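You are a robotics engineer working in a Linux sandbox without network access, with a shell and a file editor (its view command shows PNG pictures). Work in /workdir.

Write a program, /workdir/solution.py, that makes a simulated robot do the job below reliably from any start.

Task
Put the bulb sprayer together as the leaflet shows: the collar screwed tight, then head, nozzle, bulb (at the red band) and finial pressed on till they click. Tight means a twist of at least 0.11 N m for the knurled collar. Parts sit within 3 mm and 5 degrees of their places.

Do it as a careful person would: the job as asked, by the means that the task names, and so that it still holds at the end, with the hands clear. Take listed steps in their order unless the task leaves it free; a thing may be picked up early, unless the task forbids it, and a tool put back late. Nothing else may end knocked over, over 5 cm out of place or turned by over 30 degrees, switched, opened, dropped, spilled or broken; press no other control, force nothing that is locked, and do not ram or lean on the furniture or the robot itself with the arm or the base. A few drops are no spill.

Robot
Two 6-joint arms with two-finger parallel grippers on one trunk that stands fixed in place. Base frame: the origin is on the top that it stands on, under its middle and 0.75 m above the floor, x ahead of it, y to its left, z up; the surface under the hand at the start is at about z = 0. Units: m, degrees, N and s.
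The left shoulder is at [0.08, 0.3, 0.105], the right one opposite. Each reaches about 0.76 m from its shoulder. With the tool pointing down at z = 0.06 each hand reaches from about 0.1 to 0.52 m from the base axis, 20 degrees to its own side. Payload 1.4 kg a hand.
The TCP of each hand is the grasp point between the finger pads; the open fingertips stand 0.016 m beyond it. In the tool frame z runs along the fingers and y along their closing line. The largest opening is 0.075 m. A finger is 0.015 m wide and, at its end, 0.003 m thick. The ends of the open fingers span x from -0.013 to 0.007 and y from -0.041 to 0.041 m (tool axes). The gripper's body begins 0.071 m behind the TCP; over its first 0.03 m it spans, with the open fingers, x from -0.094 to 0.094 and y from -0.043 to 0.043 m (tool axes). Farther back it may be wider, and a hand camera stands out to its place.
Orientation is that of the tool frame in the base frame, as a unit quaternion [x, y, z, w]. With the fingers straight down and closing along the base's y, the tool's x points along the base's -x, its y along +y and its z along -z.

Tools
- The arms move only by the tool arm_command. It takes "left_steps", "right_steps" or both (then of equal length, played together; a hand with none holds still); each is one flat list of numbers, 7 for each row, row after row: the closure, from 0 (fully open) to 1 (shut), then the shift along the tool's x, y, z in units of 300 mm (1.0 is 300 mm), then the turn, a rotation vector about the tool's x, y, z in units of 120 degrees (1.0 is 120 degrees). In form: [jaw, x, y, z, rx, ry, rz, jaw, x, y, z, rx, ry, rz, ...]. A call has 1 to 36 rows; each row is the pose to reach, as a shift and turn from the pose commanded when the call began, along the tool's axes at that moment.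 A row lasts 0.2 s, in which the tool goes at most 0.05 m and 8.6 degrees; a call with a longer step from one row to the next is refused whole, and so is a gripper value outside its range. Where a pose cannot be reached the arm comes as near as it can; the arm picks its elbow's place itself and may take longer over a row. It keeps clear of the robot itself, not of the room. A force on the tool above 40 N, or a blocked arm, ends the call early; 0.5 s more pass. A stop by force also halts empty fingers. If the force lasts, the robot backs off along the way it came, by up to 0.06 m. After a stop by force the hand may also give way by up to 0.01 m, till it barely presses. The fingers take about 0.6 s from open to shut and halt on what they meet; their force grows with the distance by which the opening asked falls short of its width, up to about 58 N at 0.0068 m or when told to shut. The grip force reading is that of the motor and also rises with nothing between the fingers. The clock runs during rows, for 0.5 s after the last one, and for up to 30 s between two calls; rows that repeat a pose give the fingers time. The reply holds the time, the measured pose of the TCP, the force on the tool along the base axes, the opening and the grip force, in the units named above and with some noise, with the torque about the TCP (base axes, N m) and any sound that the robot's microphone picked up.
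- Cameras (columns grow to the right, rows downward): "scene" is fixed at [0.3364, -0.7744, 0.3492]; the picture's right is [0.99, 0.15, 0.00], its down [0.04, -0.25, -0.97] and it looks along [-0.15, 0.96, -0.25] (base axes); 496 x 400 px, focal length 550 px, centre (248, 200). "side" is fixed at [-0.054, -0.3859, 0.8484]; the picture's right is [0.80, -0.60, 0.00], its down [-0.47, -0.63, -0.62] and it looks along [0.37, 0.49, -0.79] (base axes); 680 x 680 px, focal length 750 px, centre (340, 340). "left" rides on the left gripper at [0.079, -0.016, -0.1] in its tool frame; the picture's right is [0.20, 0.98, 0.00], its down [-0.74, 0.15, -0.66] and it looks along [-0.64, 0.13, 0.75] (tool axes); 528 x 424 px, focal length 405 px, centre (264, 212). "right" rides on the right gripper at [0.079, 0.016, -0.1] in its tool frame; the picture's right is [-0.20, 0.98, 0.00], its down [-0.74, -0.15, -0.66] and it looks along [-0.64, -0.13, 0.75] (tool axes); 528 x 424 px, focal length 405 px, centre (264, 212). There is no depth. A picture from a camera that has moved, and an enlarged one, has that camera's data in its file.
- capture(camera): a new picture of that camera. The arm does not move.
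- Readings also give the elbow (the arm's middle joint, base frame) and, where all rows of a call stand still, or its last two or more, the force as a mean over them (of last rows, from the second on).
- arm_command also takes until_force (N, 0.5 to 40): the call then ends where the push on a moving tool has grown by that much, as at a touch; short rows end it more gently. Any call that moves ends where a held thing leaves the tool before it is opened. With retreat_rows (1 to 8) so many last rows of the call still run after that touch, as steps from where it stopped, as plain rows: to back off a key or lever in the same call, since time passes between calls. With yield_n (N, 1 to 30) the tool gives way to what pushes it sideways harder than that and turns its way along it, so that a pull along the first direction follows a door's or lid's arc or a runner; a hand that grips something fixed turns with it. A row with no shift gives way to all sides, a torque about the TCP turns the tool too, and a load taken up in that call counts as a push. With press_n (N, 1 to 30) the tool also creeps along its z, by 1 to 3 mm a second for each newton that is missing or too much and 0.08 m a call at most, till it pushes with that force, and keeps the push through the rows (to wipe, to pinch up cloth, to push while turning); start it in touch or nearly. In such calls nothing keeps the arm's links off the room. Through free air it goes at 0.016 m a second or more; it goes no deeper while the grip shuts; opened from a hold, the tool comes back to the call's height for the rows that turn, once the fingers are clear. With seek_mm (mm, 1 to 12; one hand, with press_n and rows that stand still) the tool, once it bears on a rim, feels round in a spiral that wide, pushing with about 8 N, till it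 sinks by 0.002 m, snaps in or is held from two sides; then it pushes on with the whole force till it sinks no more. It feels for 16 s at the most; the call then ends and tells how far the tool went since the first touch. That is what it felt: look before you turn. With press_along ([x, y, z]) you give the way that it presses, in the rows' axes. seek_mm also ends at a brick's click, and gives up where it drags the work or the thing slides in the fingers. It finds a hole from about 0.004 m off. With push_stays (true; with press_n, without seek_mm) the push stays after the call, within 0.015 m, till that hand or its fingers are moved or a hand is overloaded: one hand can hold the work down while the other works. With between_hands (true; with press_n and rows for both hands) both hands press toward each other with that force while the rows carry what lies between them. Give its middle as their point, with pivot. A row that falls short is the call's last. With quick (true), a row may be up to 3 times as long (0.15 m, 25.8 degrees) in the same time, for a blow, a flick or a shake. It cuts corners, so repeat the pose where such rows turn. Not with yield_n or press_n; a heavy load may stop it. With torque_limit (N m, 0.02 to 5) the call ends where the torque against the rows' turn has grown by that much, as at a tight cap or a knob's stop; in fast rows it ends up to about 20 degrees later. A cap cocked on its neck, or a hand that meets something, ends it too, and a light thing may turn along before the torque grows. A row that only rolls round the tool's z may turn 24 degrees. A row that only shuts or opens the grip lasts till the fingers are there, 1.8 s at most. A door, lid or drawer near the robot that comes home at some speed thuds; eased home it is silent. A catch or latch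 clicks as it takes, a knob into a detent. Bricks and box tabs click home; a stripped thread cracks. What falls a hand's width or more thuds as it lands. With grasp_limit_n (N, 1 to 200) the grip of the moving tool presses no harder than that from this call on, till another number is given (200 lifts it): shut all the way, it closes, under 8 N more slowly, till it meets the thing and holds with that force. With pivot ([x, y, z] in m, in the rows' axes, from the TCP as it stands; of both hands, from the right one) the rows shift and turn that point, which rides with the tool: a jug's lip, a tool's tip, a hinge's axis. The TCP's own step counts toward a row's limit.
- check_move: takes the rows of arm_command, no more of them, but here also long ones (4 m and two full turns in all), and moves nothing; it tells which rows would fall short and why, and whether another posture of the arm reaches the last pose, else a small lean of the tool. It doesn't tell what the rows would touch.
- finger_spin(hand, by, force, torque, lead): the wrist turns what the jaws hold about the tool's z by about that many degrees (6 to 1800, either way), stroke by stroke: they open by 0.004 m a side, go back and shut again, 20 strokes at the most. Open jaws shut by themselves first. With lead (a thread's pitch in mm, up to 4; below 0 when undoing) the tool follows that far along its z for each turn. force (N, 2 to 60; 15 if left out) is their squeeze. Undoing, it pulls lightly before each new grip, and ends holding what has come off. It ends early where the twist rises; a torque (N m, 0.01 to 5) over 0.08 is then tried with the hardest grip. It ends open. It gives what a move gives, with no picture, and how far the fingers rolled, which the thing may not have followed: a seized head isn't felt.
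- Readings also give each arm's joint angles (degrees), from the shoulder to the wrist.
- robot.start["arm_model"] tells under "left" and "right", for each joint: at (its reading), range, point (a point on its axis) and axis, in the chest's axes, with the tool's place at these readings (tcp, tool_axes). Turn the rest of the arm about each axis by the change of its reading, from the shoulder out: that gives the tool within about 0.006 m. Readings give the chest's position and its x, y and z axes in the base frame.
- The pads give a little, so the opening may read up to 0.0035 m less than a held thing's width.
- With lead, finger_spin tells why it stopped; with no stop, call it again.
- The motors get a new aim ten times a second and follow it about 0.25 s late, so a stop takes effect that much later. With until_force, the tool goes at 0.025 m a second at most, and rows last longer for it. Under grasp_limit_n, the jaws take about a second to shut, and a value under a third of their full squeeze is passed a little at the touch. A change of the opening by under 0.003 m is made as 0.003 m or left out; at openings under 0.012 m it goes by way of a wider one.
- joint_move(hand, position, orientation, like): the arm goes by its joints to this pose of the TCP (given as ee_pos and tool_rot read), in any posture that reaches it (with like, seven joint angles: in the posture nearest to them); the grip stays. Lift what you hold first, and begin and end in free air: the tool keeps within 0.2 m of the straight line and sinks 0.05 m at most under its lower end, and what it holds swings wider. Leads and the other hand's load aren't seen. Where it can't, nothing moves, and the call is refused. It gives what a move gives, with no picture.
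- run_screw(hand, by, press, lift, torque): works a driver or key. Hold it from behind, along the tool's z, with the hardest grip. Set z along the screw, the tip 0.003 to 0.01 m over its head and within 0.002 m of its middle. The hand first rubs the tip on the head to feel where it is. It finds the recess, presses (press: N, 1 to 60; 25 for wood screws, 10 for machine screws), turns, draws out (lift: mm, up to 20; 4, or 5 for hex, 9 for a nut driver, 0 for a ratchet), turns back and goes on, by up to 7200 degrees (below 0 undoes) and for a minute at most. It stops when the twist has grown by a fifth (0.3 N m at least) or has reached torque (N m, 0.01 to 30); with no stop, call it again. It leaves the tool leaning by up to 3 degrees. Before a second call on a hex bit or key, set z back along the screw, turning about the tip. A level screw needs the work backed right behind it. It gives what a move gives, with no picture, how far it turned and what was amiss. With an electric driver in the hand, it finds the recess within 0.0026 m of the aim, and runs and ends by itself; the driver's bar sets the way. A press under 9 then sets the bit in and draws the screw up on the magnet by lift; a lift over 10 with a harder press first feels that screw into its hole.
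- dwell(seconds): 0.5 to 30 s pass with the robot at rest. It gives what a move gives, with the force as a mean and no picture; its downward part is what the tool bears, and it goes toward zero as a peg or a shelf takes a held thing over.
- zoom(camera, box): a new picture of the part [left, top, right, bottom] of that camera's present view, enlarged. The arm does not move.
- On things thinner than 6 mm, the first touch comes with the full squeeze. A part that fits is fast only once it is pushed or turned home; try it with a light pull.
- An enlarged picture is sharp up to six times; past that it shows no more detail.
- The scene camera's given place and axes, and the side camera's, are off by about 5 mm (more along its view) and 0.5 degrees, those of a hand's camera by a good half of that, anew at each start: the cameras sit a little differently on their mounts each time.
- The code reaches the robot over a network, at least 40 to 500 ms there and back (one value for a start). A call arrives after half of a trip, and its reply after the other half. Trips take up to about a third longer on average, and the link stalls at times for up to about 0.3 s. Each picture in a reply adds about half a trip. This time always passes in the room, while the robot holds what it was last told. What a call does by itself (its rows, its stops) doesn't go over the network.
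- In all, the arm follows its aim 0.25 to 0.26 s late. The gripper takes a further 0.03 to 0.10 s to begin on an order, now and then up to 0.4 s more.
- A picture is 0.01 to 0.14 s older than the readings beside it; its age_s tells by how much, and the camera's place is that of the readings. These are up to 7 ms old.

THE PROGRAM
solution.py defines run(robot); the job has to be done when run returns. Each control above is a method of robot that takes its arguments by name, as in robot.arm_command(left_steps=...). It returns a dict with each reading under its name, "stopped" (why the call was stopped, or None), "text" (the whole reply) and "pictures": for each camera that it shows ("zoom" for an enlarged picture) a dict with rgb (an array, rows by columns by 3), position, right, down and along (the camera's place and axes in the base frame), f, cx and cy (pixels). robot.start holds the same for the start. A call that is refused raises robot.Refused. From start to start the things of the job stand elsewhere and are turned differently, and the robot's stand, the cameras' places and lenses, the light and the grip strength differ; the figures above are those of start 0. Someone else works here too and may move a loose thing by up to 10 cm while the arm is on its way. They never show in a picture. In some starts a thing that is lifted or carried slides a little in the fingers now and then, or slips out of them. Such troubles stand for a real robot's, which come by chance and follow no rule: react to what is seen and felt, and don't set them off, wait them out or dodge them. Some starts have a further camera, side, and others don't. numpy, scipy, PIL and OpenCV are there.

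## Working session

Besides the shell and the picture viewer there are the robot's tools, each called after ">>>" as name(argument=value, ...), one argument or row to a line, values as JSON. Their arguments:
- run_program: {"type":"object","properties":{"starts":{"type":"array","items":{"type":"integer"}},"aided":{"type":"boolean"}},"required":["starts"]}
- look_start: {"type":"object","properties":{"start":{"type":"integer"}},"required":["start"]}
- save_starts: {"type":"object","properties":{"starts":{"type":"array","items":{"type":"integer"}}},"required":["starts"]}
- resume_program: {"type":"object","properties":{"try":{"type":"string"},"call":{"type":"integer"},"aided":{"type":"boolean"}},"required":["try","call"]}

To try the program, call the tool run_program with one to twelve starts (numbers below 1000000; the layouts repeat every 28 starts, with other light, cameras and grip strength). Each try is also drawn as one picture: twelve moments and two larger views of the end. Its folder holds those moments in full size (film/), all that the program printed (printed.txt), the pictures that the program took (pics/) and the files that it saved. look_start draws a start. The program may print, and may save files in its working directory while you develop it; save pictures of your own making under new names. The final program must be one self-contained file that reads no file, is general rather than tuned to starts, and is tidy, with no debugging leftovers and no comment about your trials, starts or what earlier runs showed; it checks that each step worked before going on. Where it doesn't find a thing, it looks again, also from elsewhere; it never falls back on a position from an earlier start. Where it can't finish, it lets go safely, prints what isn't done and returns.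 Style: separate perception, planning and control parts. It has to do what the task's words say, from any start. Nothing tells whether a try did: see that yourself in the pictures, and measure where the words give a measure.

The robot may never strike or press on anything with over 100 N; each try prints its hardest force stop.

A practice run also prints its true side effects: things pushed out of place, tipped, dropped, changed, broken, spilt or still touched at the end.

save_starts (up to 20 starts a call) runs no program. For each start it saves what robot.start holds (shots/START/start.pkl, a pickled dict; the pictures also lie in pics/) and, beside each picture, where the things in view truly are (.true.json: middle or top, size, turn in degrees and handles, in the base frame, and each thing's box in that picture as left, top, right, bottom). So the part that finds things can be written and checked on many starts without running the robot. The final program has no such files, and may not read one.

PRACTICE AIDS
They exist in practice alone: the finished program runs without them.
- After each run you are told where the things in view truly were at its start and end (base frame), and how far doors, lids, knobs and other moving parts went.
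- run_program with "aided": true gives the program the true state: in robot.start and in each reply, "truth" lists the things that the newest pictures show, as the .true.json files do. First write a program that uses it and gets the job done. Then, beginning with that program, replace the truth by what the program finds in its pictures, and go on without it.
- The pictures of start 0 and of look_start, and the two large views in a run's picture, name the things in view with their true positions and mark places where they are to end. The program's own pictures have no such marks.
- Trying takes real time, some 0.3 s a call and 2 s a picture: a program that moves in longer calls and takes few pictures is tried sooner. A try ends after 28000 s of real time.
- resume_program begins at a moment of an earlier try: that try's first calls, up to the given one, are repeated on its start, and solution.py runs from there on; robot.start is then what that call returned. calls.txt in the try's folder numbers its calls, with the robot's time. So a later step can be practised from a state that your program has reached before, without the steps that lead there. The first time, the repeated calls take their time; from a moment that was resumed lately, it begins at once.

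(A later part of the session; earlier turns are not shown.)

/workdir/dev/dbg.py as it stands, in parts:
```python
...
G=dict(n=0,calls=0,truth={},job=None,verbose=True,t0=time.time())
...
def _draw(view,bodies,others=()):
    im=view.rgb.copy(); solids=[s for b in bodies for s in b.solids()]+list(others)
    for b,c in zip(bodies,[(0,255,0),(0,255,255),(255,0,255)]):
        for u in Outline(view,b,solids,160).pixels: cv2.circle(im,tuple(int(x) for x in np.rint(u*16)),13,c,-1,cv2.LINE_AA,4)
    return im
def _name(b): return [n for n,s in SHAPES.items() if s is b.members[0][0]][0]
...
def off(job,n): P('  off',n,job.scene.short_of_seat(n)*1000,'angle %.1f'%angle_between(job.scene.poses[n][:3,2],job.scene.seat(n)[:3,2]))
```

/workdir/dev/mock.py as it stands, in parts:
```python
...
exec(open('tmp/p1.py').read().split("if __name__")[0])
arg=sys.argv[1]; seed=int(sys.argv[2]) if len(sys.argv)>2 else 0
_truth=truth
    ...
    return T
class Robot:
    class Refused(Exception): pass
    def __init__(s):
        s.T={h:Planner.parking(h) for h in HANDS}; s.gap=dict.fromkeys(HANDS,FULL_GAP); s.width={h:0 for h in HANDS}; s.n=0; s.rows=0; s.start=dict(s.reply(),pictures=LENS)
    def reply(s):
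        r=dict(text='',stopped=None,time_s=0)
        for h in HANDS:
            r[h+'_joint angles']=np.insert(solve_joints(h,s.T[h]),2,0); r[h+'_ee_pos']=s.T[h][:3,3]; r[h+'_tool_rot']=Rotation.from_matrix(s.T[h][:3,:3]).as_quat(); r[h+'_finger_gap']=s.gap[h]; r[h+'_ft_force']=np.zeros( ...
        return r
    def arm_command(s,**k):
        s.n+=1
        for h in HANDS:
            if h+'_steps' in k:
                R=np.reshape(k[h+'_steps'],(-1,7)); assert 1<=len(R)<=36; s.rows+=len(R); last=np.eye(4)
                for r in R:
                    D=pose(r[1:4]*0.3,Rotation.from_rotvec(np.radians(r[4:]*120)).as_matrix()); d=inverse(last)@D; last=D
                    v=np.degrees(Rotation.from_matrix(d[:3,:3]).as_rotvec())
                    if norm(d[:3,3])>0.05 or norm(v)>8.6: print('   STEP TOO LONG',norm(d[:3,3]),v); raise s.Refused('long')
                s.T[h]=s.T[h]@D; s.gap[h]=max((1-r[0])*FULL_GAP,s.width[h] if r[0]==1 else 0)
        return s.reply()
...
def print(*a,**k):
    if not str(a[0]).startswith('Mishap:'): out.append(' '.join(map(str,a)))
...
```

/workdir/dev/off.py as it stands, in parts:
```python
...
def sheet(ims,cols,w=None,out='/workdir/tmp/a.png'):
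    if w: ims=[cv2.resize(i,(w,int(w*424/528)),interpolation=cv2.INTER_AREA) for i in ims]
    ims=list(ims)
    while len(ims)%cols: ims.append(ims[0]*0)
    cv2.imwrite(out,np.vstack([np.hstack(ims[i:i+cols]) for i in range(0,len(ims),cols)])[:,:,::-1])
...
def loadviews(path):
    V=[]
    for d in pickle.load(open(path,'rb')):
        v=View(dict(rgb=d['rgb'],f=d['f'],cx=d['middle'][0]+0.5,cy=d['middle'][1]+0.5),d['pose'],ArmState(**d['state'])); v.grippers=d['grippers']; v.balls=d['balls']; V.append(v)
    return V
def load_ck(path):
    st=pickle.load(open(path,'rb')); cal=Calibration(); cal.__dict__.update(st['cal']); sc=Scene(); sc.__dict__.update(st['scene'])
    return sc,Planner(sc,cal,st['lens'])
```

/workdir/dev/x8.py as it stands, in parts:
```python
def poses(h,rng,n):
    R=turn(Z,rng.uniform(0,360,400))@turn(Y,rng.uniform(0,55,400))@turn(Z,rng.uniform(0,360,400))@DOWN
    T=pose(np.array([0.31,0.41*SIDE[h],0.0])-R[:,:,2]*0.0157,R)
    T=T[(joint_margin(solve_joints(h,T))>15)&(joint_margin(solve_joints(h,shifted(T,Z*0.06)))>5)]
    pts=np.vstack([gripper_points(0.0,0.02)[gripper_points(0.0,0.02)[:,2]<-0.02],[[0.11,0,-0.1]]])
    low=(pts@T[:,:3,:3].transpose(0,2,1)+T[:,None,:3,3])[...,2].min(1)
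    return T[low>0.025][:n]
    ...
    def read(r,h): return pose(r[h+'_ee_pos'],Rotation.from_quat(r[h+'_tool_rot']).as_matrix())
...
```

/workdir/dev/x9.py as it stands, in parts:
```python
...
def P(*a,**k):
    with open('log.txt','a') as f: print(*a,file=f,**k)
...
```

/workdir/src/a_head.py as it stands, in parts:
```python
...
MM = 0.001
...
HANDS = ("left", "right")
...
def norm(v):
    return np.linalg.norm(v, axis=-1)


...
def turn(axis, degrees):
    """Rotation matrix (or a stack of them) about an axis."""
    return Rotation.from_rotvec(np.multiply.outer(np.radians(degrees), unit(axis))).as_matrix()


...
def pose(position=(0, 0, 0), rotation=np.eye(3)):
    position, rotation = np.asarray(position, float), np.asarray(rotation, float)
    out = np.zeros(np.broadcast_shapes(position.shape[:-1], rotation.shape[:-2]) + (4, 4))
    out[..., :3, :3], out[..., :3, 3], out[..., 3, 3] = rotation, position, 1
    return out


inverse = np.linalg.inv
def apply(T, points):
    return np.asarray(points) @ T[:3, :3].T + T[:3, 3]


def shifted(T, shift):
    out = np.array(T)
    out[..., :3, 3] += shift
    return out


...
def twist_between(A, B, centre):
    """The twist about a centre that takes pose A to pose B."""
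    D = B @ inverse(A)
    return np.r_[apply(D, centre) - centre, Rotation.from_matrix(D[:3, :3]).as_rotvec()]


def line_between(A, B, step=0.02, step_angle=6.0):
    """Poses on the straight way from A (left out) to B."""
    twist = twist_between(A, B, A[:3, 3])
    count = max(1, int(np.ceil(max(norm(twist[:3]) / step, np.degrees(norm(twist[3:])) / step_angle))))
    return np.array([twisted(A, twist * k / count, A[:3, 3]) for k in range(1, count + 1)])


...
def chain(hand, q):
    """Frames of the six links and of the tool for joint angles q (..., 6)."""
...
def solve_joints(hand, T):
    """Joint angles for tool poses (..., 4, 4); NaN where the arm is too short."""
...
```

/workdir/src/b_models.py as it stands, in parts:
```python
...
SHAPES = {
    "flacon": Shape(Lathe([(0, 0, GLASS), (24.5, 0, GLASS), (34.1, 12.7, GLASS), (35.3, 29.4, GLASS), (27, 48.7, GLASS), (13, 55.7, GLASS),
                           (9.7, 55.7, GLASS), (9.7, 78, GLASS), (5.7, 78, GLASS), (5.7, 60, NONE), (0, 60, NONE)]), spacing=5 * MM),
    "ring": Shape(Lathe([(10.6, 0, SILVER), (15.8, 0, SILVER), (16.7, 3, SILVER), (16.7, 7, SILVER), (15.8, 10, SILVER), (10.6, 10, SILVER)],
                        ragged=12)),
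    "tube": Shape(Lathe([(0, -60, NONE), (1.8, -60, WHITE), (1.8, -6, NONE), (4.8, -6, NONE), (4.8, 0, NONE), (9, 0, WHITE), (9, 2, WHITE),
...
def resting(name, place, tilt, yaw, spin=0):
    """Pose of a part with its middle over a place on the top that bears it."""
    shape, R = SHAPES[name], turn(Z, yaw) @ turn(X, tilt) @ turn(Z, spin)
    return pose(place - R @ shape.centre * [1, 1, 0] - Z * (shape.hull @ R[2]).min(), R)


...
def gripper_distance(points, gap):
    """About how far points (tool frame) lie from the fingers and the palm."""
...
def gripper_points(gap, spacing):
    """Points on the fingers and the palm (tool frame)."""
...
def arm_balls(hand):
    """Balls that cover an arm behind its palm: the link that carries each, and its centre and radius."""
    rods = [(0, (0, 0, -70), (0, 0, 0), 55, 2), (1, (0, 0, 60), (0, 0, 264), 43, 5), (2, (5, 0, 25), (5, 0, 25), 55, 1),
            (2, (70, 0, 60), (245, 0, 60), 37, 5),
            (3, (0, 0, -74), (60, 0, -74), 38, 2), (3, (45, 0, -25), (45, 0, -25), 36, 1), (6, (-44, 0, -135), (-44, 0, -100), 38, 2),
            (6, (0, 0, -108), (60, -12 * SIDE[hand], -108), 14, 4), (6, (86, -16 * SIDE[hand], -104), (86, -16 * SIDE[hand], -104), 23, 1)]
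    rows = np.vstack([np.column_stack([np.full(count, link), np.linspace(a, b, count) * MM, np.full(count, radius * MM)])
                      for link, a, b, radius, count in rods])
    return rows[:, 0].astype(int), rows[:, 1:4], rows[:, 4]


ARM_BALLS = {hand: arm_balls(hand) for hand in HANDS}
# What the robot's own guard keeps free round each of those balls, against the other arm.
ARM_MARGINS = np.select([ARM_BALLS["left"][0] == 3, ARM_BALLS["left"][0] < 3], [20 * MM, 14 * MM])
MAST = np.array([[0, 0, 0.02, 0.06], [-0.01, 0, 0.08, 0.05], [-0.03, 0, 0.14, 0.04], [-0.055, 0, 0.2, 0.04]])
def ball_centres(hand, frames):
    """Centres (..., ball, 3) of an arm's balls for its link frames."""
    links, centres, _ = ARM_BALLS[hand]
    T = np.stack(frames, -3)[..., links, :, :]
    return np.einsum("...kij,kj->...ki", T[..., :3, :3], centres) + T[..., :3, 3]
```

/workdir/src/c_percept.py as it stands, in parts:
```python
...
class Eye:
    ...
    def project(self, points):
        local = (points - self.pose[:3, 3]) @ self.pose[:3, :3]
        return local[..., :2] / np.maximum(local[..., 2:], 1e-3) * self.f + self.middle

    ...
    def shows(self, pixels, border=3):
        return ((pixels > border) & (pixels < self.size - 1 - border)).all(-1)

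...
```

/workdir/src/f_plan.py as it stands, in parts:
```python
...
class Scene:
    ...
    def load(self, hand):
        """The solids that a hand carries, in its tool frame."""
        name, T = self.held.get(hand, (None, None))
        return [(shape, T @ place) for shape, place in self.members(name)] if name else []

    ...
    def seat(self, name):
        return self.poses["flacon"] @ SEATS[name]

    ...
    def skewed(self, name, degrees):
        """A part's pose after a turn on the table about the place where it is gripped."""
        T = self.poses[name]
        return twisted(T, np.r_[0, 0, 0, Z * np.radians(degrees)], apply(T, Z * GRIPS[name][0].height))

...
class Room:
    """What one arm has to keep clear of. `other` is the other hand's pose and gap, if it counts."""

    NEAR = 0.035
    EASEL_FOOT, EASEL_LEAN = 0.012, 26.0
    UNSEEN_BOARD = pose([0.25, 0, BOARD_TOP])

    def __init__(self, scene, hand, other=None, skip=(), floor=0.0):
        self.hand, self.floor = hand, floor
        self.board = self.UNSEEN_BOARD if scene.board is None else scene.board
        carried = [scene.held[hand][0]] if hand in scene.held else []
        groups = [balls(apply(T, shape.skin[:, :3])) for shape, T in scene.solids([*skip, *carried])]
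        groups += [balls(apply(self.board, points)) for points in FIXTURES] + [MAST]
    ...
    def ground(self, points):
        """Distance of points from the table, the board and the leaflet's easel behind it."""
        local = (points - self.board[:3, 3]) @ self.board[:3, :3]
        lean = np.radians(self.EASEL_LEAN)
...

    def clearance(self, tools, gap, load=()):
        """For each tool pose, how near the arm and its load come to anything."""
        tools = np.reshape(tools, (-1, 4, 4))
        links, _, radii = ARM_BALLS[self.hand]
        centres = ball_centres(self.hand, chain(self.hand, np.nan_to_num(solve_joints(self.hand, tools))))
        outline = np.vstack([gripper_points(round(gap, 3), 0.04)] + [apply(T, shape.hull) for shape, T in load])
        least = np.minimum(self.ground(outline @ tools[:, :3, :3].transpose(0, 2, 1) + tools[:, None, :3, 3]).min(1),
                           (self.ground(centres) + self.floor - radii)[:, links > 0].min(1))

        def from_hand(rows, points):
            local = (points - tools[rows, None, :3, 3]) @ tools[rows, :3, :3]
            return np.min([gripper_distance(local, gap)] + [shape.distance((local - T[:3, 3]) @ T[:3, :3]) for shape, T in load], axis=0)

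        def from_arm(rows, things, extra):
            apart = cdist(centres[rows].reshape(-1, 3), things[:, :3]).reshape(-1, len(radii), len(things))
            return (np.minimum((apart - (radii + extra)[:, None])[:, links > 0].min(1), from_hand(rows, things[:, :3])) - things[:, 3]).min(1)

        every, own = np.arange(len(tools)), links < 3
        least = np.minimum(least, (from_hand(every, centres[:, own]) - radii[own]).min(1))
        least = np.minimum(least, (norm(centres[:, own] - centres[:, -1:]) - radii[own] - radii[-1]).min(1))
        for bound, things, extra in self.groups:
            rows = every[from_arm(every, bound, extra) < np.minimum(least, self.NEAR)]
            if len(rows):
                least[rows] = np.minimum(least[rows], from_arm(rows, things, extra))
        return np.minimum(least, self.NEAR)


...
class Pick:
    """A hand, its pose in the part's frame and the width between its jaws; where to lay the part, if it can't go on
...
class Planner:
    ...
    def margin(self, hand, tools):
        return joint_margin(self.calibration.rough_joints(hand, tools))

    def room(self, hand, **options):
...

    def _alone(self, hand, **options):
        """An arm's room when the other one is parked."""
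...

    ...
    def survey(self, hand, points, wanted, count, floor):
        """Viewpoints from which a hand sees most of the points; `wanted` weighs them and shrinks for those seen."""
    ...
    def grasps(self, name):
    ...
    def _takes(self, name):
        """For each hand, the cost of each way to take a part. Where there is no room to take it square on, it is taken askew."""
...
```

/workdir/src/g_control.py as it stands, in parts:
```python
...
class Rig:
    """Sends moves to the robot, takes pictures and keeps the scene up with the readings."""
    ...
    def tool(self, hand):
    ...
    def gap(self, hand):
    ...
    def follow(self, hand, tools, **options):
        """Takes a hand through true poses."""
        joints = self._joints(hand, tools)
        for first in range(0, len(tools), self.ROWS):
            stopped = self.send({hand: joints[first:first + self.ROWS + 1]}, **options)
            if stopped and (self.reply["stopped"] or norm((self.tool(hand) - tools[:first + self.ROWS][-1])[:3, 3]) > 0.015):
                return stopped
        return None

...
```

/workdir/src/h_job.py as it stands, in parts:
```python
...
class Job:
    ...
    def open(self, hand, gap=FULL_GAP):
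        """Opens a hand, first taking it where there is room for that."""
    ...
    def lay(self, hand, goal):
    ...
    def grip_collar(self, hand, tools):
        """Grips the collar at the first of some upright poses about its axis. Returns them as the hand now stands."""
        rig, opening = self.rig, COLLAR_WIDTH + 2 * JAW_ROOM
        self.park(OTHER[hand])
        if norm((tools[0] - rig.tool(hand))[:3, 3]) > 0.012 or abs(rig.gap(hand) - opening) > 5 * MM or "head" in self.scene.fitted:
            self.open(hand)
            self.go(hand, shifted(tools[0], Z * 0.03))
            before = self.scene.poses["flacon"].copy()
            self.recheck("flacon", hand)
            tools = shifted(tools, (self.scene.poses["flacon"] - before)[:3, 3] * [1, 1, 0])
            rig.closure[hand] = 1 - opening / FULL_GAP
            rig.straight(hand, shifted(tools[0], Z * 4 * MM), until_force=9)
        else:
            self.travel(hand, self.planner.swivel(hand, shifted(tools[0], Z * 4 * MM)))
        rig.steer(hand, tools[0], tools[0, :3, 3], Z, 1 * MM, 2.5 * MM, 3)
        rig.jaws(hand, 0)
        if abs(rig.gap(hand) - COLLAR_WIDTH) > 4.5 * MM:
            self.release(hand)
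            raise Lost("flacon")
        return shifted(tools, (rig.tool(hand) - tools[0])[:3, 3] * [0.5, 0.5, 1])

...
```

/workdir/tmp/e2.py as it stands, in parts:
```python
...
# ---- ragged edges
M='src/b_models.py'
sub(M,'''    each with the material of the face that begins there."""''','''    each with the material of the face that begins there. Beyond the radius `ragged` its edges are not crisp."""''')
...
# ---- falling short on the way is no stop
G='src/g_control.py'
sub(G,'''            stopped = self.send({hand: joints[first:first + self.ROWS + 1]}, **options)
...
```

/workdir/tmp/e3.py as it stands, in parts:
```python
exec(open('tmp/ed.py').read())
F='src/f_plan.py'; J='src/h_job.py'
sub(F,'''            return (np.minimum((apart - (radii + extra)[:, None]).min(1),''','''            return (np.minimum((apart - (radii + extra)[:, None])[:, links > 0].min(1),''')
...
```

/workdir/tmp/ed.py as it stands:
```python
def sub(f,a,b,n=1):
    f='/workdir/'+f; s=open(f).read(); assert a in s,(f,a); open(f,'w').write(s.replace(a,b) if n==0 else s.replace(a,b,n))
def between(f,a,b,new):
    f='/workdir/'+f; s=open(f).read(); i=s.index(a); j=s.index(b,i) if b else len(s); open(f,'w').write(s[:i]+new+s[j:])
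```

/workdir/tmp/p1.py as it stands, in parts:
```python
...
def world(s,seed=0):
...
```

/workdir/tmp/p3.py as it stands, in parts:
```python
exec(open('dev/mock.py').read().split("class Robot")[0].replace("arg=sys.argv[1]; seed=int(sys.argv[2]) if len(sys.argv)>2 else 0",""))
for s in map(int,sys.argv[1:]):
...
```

```bash
cd /workdir; ls shots/3/pics runs/029_start3/film; python3 - <<'E'
exec(open('dev/off.py').read())
V=loadviews('runs/029_start3/survey.pkl'); p=np.array([0.13,0.283,0.008])
W=[v for v in V if v.shows(v.project(p),5)]; print(len(W))
ims=[]
for v in W[:3]:
    im=v.rgb.copy()
    for r,z in ((0.055,0.0),(0.035,0.04)):
        for a in np.radians(np.arange(0,360,10)):
            u=v.project(np.array([0.06+r*np.cos(a),0.3+r*np.sin(a),z])); cv2.circle(im,tuple(int(x) for x in u),1,(0,255,0) if z==0 else (255,0,0),-1)
    ims.append(im)
for f in sorted(glob.glob('shots/3/pics/*.png')):
    if 'side' in f or 'scene' in f: ims.append(cv2.resize(cv2.imread(f)[:,:,::-1],(528,424)))
sheet(ims,3)
E
```

```text
runs/029_start3/film:
00_0s.png
01_8s.png
02_14s.png
03_20s.png
04_29s.png
05_36s.png
06_50s.png
07_56s.png
08_62s.png
09_68s.png
10_76s.png
11_80s.png

shots/3/pics:
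000_left.json
000_left.png
000_left.true.json
000_right.json
000_right.png
000_right.true.json
000_scene.json
000_scene.png
000_scene.true.json
000_side.json
000_side.png
000_side.true.json
2
```

View /workdir/tmp/a.png

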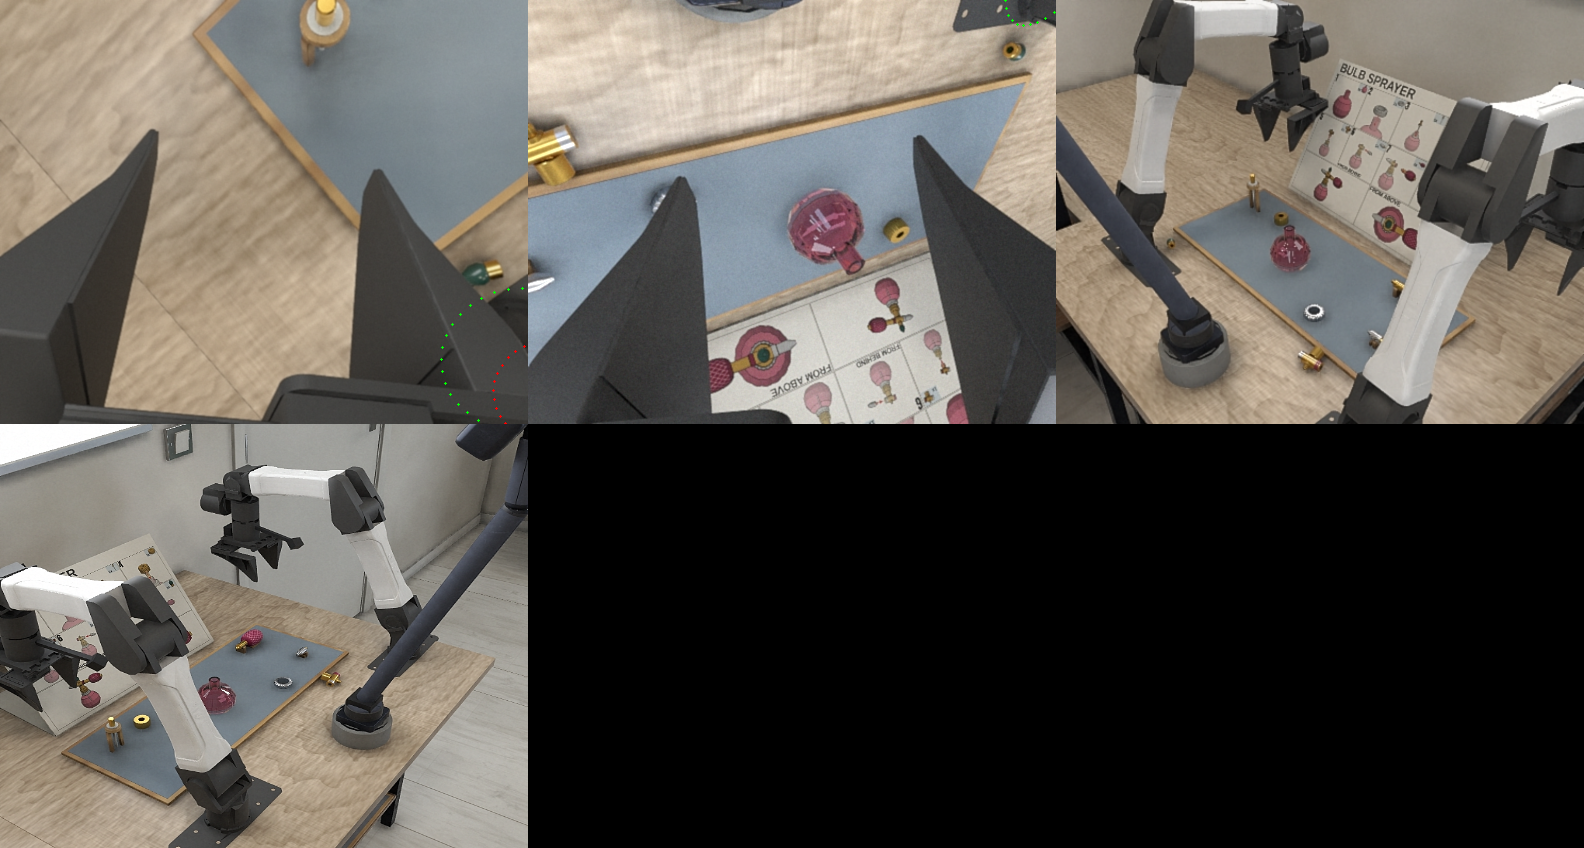

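```bash
cd /workdir; cat > tmp/e4.py <<'E'
exec(open('tmp/ed.py').read())
M='src/b_models.py'
sub(M,'''rods = [(0, (0, 0, -70), (0, 0, 0), 55, 2),''','''rods = [(0, (0, 0, -70), (0, 0, -70), 44, 1), (0, (10, 0, -10), (10, 0, -10), 52, 1),''')
sub(M,'''ARM_MARGINS = np.select([ARM_BALLS["left"][0] == 3, ARM_BALLS["left"][0] < 3], [20 * MM, 14 * MM])''','''ARM_MARGINS = np.array([0, 14, 14, 20, 0, 0, 0])[ARM_BALLS["left"][0]] * MM''')
E
python3 tmp/e4.py; sed -n '/^def arm_balls/,/^MAST/p' src/b_models.py | head -8;  cat > tmp/q.py <<'E'
exec(open('dev/mock.py').read().split("class Robot")[0].replace("arg=sys.argv[1]; seed=int(sys.argv[2]) if len(sys.argv)>2 else 0",""))
sc,pl=world(3); n='finial'; sc.poses[n]=T=resting(n,np.array([0.119,0.285,0]),99,68+90); print(T[:3,2])
for m in ('ring','tube','collar','head','nozzle','bulb'): sc.poses.pop(m); sc.fitted.append(m)
sc.poses['flacon']=pose([0.24,0.02,0.009],turn(Z,195))
g=pl.grasps(n)
for skew in (0,20,35):
  tools=sc.skewed(n,skew)@g.tools; level, steep = np.abs(tools[:, 2, 1]), -tools[:, 2, 2]; tools=tools[(level<0.14)&(steep>0.4)]
  for h in HANDS:
    m=np.minimum(pl.margin(h,tools),pl.margin(h,shifted(tools,Z*0.04))); ok=m>3
    if ok.any():
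        c=pl._alone(h,skip=[n]).clearance(tools[ok],0.029); k=c.argmax(); print(skew,h,ok.sum(),c[k],Room(sc,h,skip=[n]).clearance(tools[ok][k],0.029),tools[ok][k][:3,2],solve_joints(h,tools[ok][k]))
try: print(pl._takes(n)[1])
except Failed as e: print(e)
E
timeout 100 python3 tmp/q.py
```

```text
def arm_balls(hand):
    """Balls that cover an arm behind its palm: the link that carries each, and its centre and radius."""
    rods = [(0, (0, 0, -70), (0, 0, -70), 44, 1), (0, (10, 0, -10), (10, 0, -10), 52, 1), (1, (0, 0, 60), (0, 0, 264), 43, 5), (2, (5, 0, 25), (5, 0, 25), 55, 1),
            (2, (70, 0, 60), (245, 0, 60), 37, 5),
            (3, (0, 0, -74), (60, 0, -74), 38, 2), (3, (45, 0, -25), (45, 0, -25), 36, 1), (6, (-44, 0, -135), (-44, 0, -100), 38, 2),
            (6, (0, 0, -108), (60, -12 * SIDE[hand], -108), 14, 4), (6, (86, -16 * SIDE[hand], -104), (86, -16 * SIDE[hand], -104), 23, 1)]
    rows = np.vstack([np.column_stack([np.full(count, link), np.linspace(a, b, count) * MM, np.full(count, radius * MM)])
                      for link, a, b, radius, count in rods])
[ 0.37    0.9158 -0.1564]
0 left 165 -0.008529647291672448 [-0.0085] [-0.2357 -0.5835 -0.7771] [-46.7956   5.2172 146.9769  64.8572  76.8428  16.7783]
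0 right 35 -0.033002256426058696 [-0.033] [ 0.3276  0.8109 -0.4848] [ 88.9668  38.8166  98.4033 -16.5259 108.2378  10.5243]
20 left 162 -0.018485569970792908 [-0.0185] [-0.0242 -0.6942 -0.7193] [-65.4644   8.0006 149.8607  63.8701  74.5598  16.6195]
20 right 36 -0.026353080075649432 [-0.0204] [ 0.0289  0.8285 -0.5592] [83.23   38.4277 95.0775 -9.413  86.0469 -2.6716]
35 left 157 -0.01913995422197607 [-0.0191] [-0.0806  0.3492 -0.9336] [ 54.3258 -14.1764 151.5635  62.1168  97.9407 -21.3073]
35 right 35 -0.02280911977295399 [-0.0204] [-0.1865  0.8078 -0.5592] [ 79.3862  40.0364  91.6334  -5.3112  70.6045 -13.7374]
no way to take the finial
```

```bash
cd /workdir; cat >> tmp/q.py <<'E'
for skew in (0,-20,-35,-50):
  tools=sc.skewed(n,skew)@g.tools; level, steep = np.abs(tools[:, 2, 1]), -tools[:, 2, 2]; tools=tools[(level<0.14)&(steep>0.4)]; h='left'
  tools=tools[pl.margin(h,tools)>3]; R=pl._alone(h,skip=[n]); c=R.clearance(tools,0.029)
  for k in np.argsort(-c)[:3]:
    t=tools[k]; links,_,radii=ARM_BALLS[h]; cen=ball_centres(h,chain(h,solve_joints(h,t))); own=links<3
    d=gripper_distance(apply(inverse(t),cen[own]),0.029)-radii[own]; d2=norm(cen[own]-cen[-1])-radii[own]-radii[-1]
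    print(skew,solve_joints(h,t).round(),'%.1f'%(c[k]*1000),d.argmin(),'%.1f'%(d.min()*1000),d2.argmin(),'%.1f'%(d2.min()*1000),'ground %.1f'%(1000*R.ground(apply(t,gripper_points(0.029,0.04))).min()),t[:3,2].round(2),t[:3,0].round(2))
E
timeout 100 python3 tmp/q.py | tail -12
```

```text
0 [-47.   5. 147.  65.  77.  17.] -8.5 1 -7.4 2 2.6 ground -8.5 [-0.24 -0.58 -0.78] [-0.29 -0.72  0.63]
0 [-47.   5. 147.  64.  77.  17.] -9.9 1 -7.4 2 2.8 ground -9.9 [-0.24 -0.58 -0.78] [-0.29 -0.72  0.63]
0 [-47.   5. 148.  64.  77.  17.] -11.0 1 -7.4 2 3.1 ground -11.0 [-0.24 -0.58 -0.78] [-0.29 -0.72  0.63]
-20 [-30.   3. 146.  64.  80.  15.] -1.8 1 2.4 2 -1.8 ground -1.1 [-0.37 -0.42 -0.83] [-0.55 -0.62  0.56]
-20 [-30.   3. 145.  65.  80.  15.] -2.0 1 2.5 2 -2.0 ground 0.1 [-0.37 -0.42 -0.83] [-0.55 -0.62  0.56]
-20 [-30.   2. 145.  65.  80.  15.] -2.1 1 2.7 2 -2.1 ground 0.7 [-0.37 -0.42 -0.83] [-0.55 -0.62  0.56]
-35 [-15. -14. 150.  63.  84.  17.] -3.6 1 -3.6 2 -2.8 ground -0.5 [-0.27 -0.18 -0.95] [-0.79 -0.51  0.33]
-35 [-15. -14. 149.  63.  84.  17.] -3.6 1 -3.6 2 -3.5 ground 1.4 [-0.27 -0.18 -0.95] [-0.79 -0.51  0.33]
-35 [-15. -15. 149.  64.  84.  17.] -4.0 1 -3.6 2 -4.0 ground 2.8 [-0.27 -0.18 -0.95] [-0.79 -0.51  0.33]
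-50 [ -3. -26. 152.  63.  88.  15.] -9.6 1 -7.0 2 -9.6 ground 2.0 [-0.15 -0.05 -0.99] [-0.94 -0.31  0.16]
-50 [ -3. -26. 151.  64.  88.  15.] -10.3 1 -7.0 2 -10.3 ground 3.5 [-0.15 -0.05 -0.99] [-0.94 -0.31  0.16]
-50 [ -3. -26. 152.  63.  88.  15.] -10.6 1 -7.0 1 -10.6 ground 0.0 [-0.15 -0.05 -0.99] [-0.94 -0.31  0.16]
```

```bash
cd /workdir; cat > tmp/e5.py <<'E'
exec(open('tmp/ed.py').read())
F='src/f_plan.py'
sub(F,'''        least = np.minimum(least, (from_hand(every, centres[:, own]) - radii[own]).min(1))
        least = np.minimum(least, (norm(centres[:, own] - centres[:, -1:]) - radii[own] - radii[-1]).min(1))
''','''        from_self = np.minimum(from_hand(every, centres[:, own]), norm(centres[:, own] - centres[:, -1:]) - radii[-1]) - radii[own]
        least = np.minimum(least, from_self.min(1) + self.LEEWAY)
''')
sub(F,'''    NEAR = 0.035
''','''    NEAR, LEEWAY = 0.035, 7 * MM
''')
sub('src/b_models.py','''52, 1), (1, (0, 0, 60), (0, 0, 264), 43, 5), (2, (5, 0, 25), (5, 0, 25), 55, 1),
            (2, (70''','''52, 1), (1, (0, 0, 60), (0, 0, 264), 43, 5),
            (2, (5, 0, 25), (5, 0, 25), 55, 1), (2, (70''')
X='dev/x9.py'
s=open('/workdir/'+X).read()
s+='''
_pair=fit_pair
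def fit_pair(views,bodies,others,hinge):
    names={id(s):n for n,s in SHAPES.items()}; pack=lambda L:[(names[id(s)],T) for s,T in L]
    pickle.dump(dict(views=[dict(rgb=v.rgb,f=v.f,middle=v.middle,pose=v.pose,grippers=v.grippers,balls=v.balls,state=v.state.__dict__) for v in views],
        bodies=[dict(b.__dict__,members=pack(b.members)) for b in bodies],others=pack(others),hinge=hinge),open('pair%03d.pkl'%G['calls'],'wb'))
    G['verbose']=False; n=G['n']; vb=views[1].pose
    try: out=_pair(views,bodies,others,hinge)
    finally: G['verbose']=True
    P('  pair%03d x%d'%(G['calls'],G['n']-n),*['%s d%s a%.1f s%.2f c%.2f;'%(_name(b),twist_between(p.pose,b.pose,b.centre)[:3]*1000,np.degrees(norm(twist_between(p.pose,b.pose,b.centre)[3:])),b.support,b.colour) for b,p in zip(out,bodies)],'view',twist_between(vb,views[1].pose,bodies[0].centre)[:3]*1000)
    cv2.imwrite('pair%03d.jpg'%G['calls'],np.hstack([_draw(v,out,others) for v in views])[:,:,::-1]); return out
_jaws=Rig.jaws
def jaws(r,h,gap,**k):
    _jaws(r,h,gap,**k)
    if gap==0: P('  shut',h,'%.1f'%(r.gap(h)*1000),'#%d'%G['calls'])
Rig.jaws=jaws
'''
open('/workdir/'+X,'w').write(s)
E
python3 tmp/e5.py; timeout 100 python3 tmp/q.py | grep -v "^-\?[0-9]* \[" | tail -3; echo 3 2 18 22 25 27 10 15 23 5 16 0 | tr ' ' '\n' | xargs -P 2 -I{} timeout 200 python3 dev/mock.py {} | cut -c1-330
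```

```text
35 left 157 -0.012139954221976071 [-0.0121] [-0.0806  0.3492 -0.9336] [ 54.3258 -14.1764 151.5635  62.1168  97.9407 -21.3073]
35 right 35 -0.02280911977295399 [-0.0204] [-0.1865  0.8078 -0.5592] [ 79.3862  40.0364  91.6334  -5.3112  70.6045 -13.7374]
no way to take the finial
2 fla:r -10/9 LAY rin:l 0/0 tub:l -15/14 col:l 0/0 gcl32 gcl32 gcl32 gcl32 gcl32 hea:r -75/25 noz:r -90/0 fla:l 20/19 bul:r 90/0 fla:l -5/75 fin:l -150/29 LAY 
   MISHAP no clear route for the left hand | go:33 < lay:193 < fetch:207 < fit:307
 
   MISHAP the finial can't be put on as it is held | seatings:448 < watching:369 < present:236 < fit:308
 
   MISHAP no place to lay the finial down | laying:531 < regroup:392 < persist:401
 
   MISHAP the finial can't be put on as it is held | seatings:448 < watching:369 < present:236 < fit:308
 
   MISHAP no place to lay the finial down | laying:531 < regroup:392 < persist:401
 
   MISHAP the finial can't be put on as it is held | seatings:448 < watching:369 < present:236 < fit:308
 Not done: the finial. Mishap while withdrawing: no place to lay the finial down. Mishap while withdrawing: no place to lay the finial down. | calls 151 rows 1038 42s
3 fla:l -10/10 LAY rin:l 0/0 tub:l -15/14 col:l 0/0 gcl32 gcl32 gcl32 gcl32 gcl32 hea:l 85/15 LAY hea:r -65/36 noz:r -90/0 fla:l 20/19 bul:r 90/0 fla:l -10/75 
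   MISHAP no way to take the finial | _takes:540 < fetch:544 < fetch:201 < fit:307
 
   MISHAP no way to take the finial | _takes:540 < fetch:544 < fetch:201 < fit:307
 
   MISHAP no way to take the finial | _takes:540 < fetch:544 < fetch:201 < fit:307
 
   MISHAP no way to take the finial | _takes:540 < fetch:544 < fetch:201 < fit:307
 
   MISHAP no way to take the finial | _takes:540 < fetch:544 < fetch:201 < fit:307
 
   MISHAP no way to take the finial | _takes:540 < fetch:544 < fetch:201 < fit:307
 Not done: the finial. | calls 146 rows 1064 43s
18 fla:r -10/9 LAY rin:l 0/0 tub:l -15/14 col:l 0/0 gcl32 gcl32 gcl32 gcl32 gcl32 hea:r -70/30 noz:r -90/0 fla:l 20/19 bul:r 90/0 fla:l -10/60 fin:r 60/39 The sprayer is together. | calls 153 rows 1117 45s
22 fla:l -10/10 LAY rin:r 0/0    STEP TOO LONG 0.014412420700043407 [-0.0143 -0.0443 10.8548] 
   MISHAP arm_command was refused: long | call:58 < send:78 < follow:91 < travel:37
 tub:l -15/14 col:l 0/0 gcl32 gcl32 gcl32 gcl32 gcl32 hea:l 110/19 LAY hea:l -65/36 gcl22 noz:r -90/0 fla:l -5/15 bul:r 90/0 fla:l -10/60 fin:l -65/34 The sprayer is together. | calls 175 rows 1340 55s
25 fla:r -10/9 LAY rin:l 0/0 tub:l -15/14 col:l 0/0 gcl32 gcl32 gcl32 gcl32 gcl32 hea:l 105/3 LAY hea:r -65/36 noz:r -90/0 fla:l 25/24 bul:r 90/0 fla:l -5/75 fin:r 50/30 The sprayer is together. | calls 163 rows 1206 52s
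27 fla:l -10/9 LAY rin:l 0/0 tub:l -15/14 col:l 0/0 gcl32 gcl32 gcl32 gcl32 gcl32 hea:l 75/25 gcl19 noz:r -90/0 fla:l -5/15 bul:r 90/0 fla:l -5/60 fin:l 55/25 The sprayer is together. | calls 157 rows 1155 42s
10 fla:l -10/9 LAY rin:r 5/4 tub:l -15/14 col:l 0/0 gcl32 gcl32 gcl32 gcl32 gcl32 hea:r 80/21 
   MISHAP the head can't be put on as it is held | seatings:448 < watching:369 < present:236 < fit:308
 
   MISHAP the head can't be put on as it is held | seatings:448 < watching:369 < present:236 < fit:308
 hea:r 75/25 noz:r -90/0 fla:l -5/15 bul:r 90/0 fla:l -5/60 fin:l -65/34 The sprayer is together. | calls 165 rows 1214 47s
15 fla:l -10/9 LAY rin:l 0/0 tub:l -15/14 col:l 0/0 gcl32 gcl32 gcl32 gcl32 gcl32 hea:r 100/0 LAY hea:r -65/36 noz:r -90/0 fla:l 20/19 bul:r 90/0 fla:l -10/75 fin:l 65/33 The sprayer is together. | calls 161 rows 1177 50s
5 fla:l -10/9 LAY rin:l 0/0 tub:l -15/14 col:l -30/29 LAY 
   MISHAP no clear route for the left hand | go:33 < lay:193 < fetch:207 < fit:307
 gcl32    STEP TOO LONG 0.005313299453435903 [ 0.0674 30.1311  0.2906] 
   MISHAP arm_command was refused: long | call:58 < send:78 < follow:91 < travel:37
 gcl32    STEP TOO LONG 0.005313299453435903 [ 0.0674 30.1311  0.2906] 
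   MISHAP arm_command was refused: long | call:58 < send:78 < follow:91 < travel:37
 gcl32    STEP TOO LONG 0.005313299453435903 [ 0.0674 30.1311  0.2906] 
   MISHAP arm_command was refused: long | call:58 < send:78 < follow:91 < travel:37
 gcl32    STEP TOO LONG 0.005313299453435903 [ 0.0674 30.1311  0.2906] 
   MISHAP arm_command was refused: long | call:58 < send:78 < follow:91 < travel:37
 gcl32    STEP TOO LONG 0.005313299453435903 [ 0.0674 30.1311  0.2906] 
   MISHAP arm_command was refused: long | call:58 < send:78 < follow:91 < travel:37
 gcl32    STEP TOO LONG 0.005313299453435903 [ 0.0674 30.1311  0.2906] 
   MISHAP arm_command was refused: long | call:58 < send:78 < follow:91 < travel:37
 Not done: tightening the collar, the head, the nozzle, the bulb, the finial. | calls 60 rows 403 20s
23 fla:l -10/9 LAY rin:l 0/0 tub:l -15/14 col:l 0/0 gcl32 gcl32 gcl32 gcl32 gcl32 hea:r 70/31 noz:r -90/0 fla:l -5/15 bul:r 90/0 fla:l -5/60 fin:l 60/39 The sprayer is together. | calls 150 rows 1083 38s
16 fla:l -10/9 LAY rin:l 5/4 tub:l -15/14 col:l 0/0 gcl32 gcl32 gcl32 gcl32 gcl32 hea:l 100/0 LAY hea:r -65/36 noz:r -90/0 fla:l 20/19 bul:r 90/0 fla:l -5/60 fin:r -150/42 LAY fin:l -75/24 The sprayer is together. | calls 174 rows 1324 63s
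0 fla:l -5/4 LAY rin:l 0/0 tub:l -15/14 col:l 0/0 gcl32 gcl32 gcl32 gcl32 gcl32 hea:r 70/30 noz:r -90/0 fla:l -5/15 bul:r 90/0 fla:l -10/60 fin:l 100/0 LAY fin:r 65/34 The sprayer is together. | calls 163 rows 1260 52s
```

```bash
cd /workdir; cat > tmp/e6.py <<'E'
exec(open('tmp/ed.py').read())
G='src/g_control.py'
sub(G,'''        """Takes a hand through true poses."""
''','''        """Takes a hand through true poses."""
        tools = np.vstack([line_between(a, b, 0.04, 7.7) for a, b in zip((self.tool(hand), *tools), tools)])
''')
sub('src/h_job.py','''        if norm((tools[0] - rig.tool(hand))[:3, 3]) > 0.012 or abs(rig.gap(hand) - opening) > 5 * MM or "head" in self.scene.fitted:''',
'''        there = norm((tools[0] - rig.tool(hand))[:3, 3]) < 0.012 and rig.tool(hand)[2, 2] < -0.99 and abs(rig.gap(hand) - opening) < 5 * MM
        if not there or "head" in self.scene.fitted:''')
E
python3 tmp/e6.py; echo 2 10 5 | tr ' ' '\n' | DUMP=1 xargs -P 2 -I{} timeout 200 python3 dev/mock.py {} | cut -c1-330;  cat > tmp/q2.py <<'E'
exec(open('dev/off.py').read())
for s in (2,5):
    sc,pl=load_ck('tmp/mock%d.pkl'%s); n,p=pickle.load(open('tmp/mock%d.pkl'%s,'rb'))['pick']; p=Pick(**p); h=p.hand
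    goal=shifted(p.lay@inverse(sc.held[h][1]),Z*0.006); R=pl.room(h); gap=sc.hands[h][1]; L=sc.load(h)
    print(s,n,h,p.lay[:3,3],p.lay[:3,2],'start',R.clearance(sc.hands[h][0],gap,L),'goal',R.clearance(goal,gap,L),R.clearance(goal,gap),pl.margin(h,goal),solve_joints(h,goal).round(),solve_joints(h,sc.hands[h][0]).round(), twist_between(p.grasp,inverse(sc.held[h][1]),0*Z))
sc,pl=load_ck('tmp/mock10.pkl'); h='right'; n='head'; seat=sc.seat(n); tools=seat @ pose(0 * Z, turn(Z, np.arange(0, 360, 10))) @ inverse(sc.held[h][1])
m=np.min([pl.margin(h,shifted(tools,Z*k)) for k in (0,0.023)],0); print(m.round()); print((Room(sc,h).clearance(tools,sc.hands[h][1]+0.012)*1000).round()); print((Room(sc,h).clearance(tools,sc.hands[h][1])*1000).round()); print(sc.hands[h][1],inverse(sc.held[h][1]),pickle.load(open('tmp/mock10.pkl','rb'))['pick'])
E
timeout 100 python3 tmp/q2.py
```

```text
10 fla:l -10/9 LAY rin:r 5/4 tub:l -15/14 col:l 0/0 gcl32 gcl32 gcl32 gcl32 gcl32 hea:r 80/21 the head can't be put on as it is held
5 fla:l -10/9 LAY rin:l 0/0 tub:l -15/14 col:l -30/29 LAY no clear route for the left hand
2 fla:r -10/9 LAY rin:l 0/0 tub:l -15/14 col:l 0/0 gcl32 gcl32 gcl32 gcl32 gcl32 hea:r -75/25 noz:r -90/0 fla:l 20/19 bul:r 90/0 fla:l -5/75 fin:l -150/29 LAY no clear route for the left hand
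2 finial left [ 0.2319 -0.0936  0.0195] [ 0.8554 -0.4938 -0.1564] start [-0.] goal [-0.0517] [-0.0517] -0.12396974658884119 [ 90.  56. 107. -56. 179. -90.] [  3.   0. 142.  66.  78.  22.] [-0.     -0.     -0.0007  0.     -0.      0.    ]
5 collar left [0.241  0.1096 0.009 ] [0. 0. 1.] start [-0.] goal [0.006] [0.0101] -39.20974960468601 [  41.   19.  105.   83.   77. -157.] [ 19.  -1. 130.  21.  95.   9.] [-0.      0.      0.0007 -0.     -0.     -0.    ]
[-99. -99. -99. -99. -99. -99. -56. -42. -29. -13.  10.   8. -26. -42. -50. -55. -59. -61. -58. -53. -47. -34.  -5.   8. -12. -29. -41. -54. -99. -99. -99. -99. -99.
 -99. -99. -99.]
[ 17.  17.  17.  17.  17.  17.   6.   7.   9.  14.  -6. -16.  -7.  15.  17.  17.  17.  17.  17.  17.  17.  17.  17.  -8. -29. -51. -66. -75.  17.  17.  17.  17.  17.
  17.  17.  17.]
[ 14.  14.  14.  14.  14.  14.   6.   7.   9.  14.  -6. -16.  -7.  14.  14.  14.  14.  14.  14.  14.  14.  14.  14.  -8. -29. -51. -66. -75.  14.  14.  14.  14.  14.
  14.  14.  14.]
0.038 [[ 0.     -1.     -0.      0.    ]
 [-0.1736 -0.     -0.9848  0.0137]
 [ 0.9848  0.     -0.1736  0.0243]
 [ 0.      0.      0.      1.    ]] ('head', {'hand': 'right', 'grasp': array([[-0.    , -1.    , -0.    ,  0.    ],
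       [-0.1736,  0.    , -0.9848,  0.013 ],
       [ 0.9848,  0.    , -0.1736,  0.0245],
       [ 0.    ,  0.    ,  0.    ,  1.    ]]), 'width': np.float64(0.038), 'lay': None, 'from_above': True, 'skew': 0})
```

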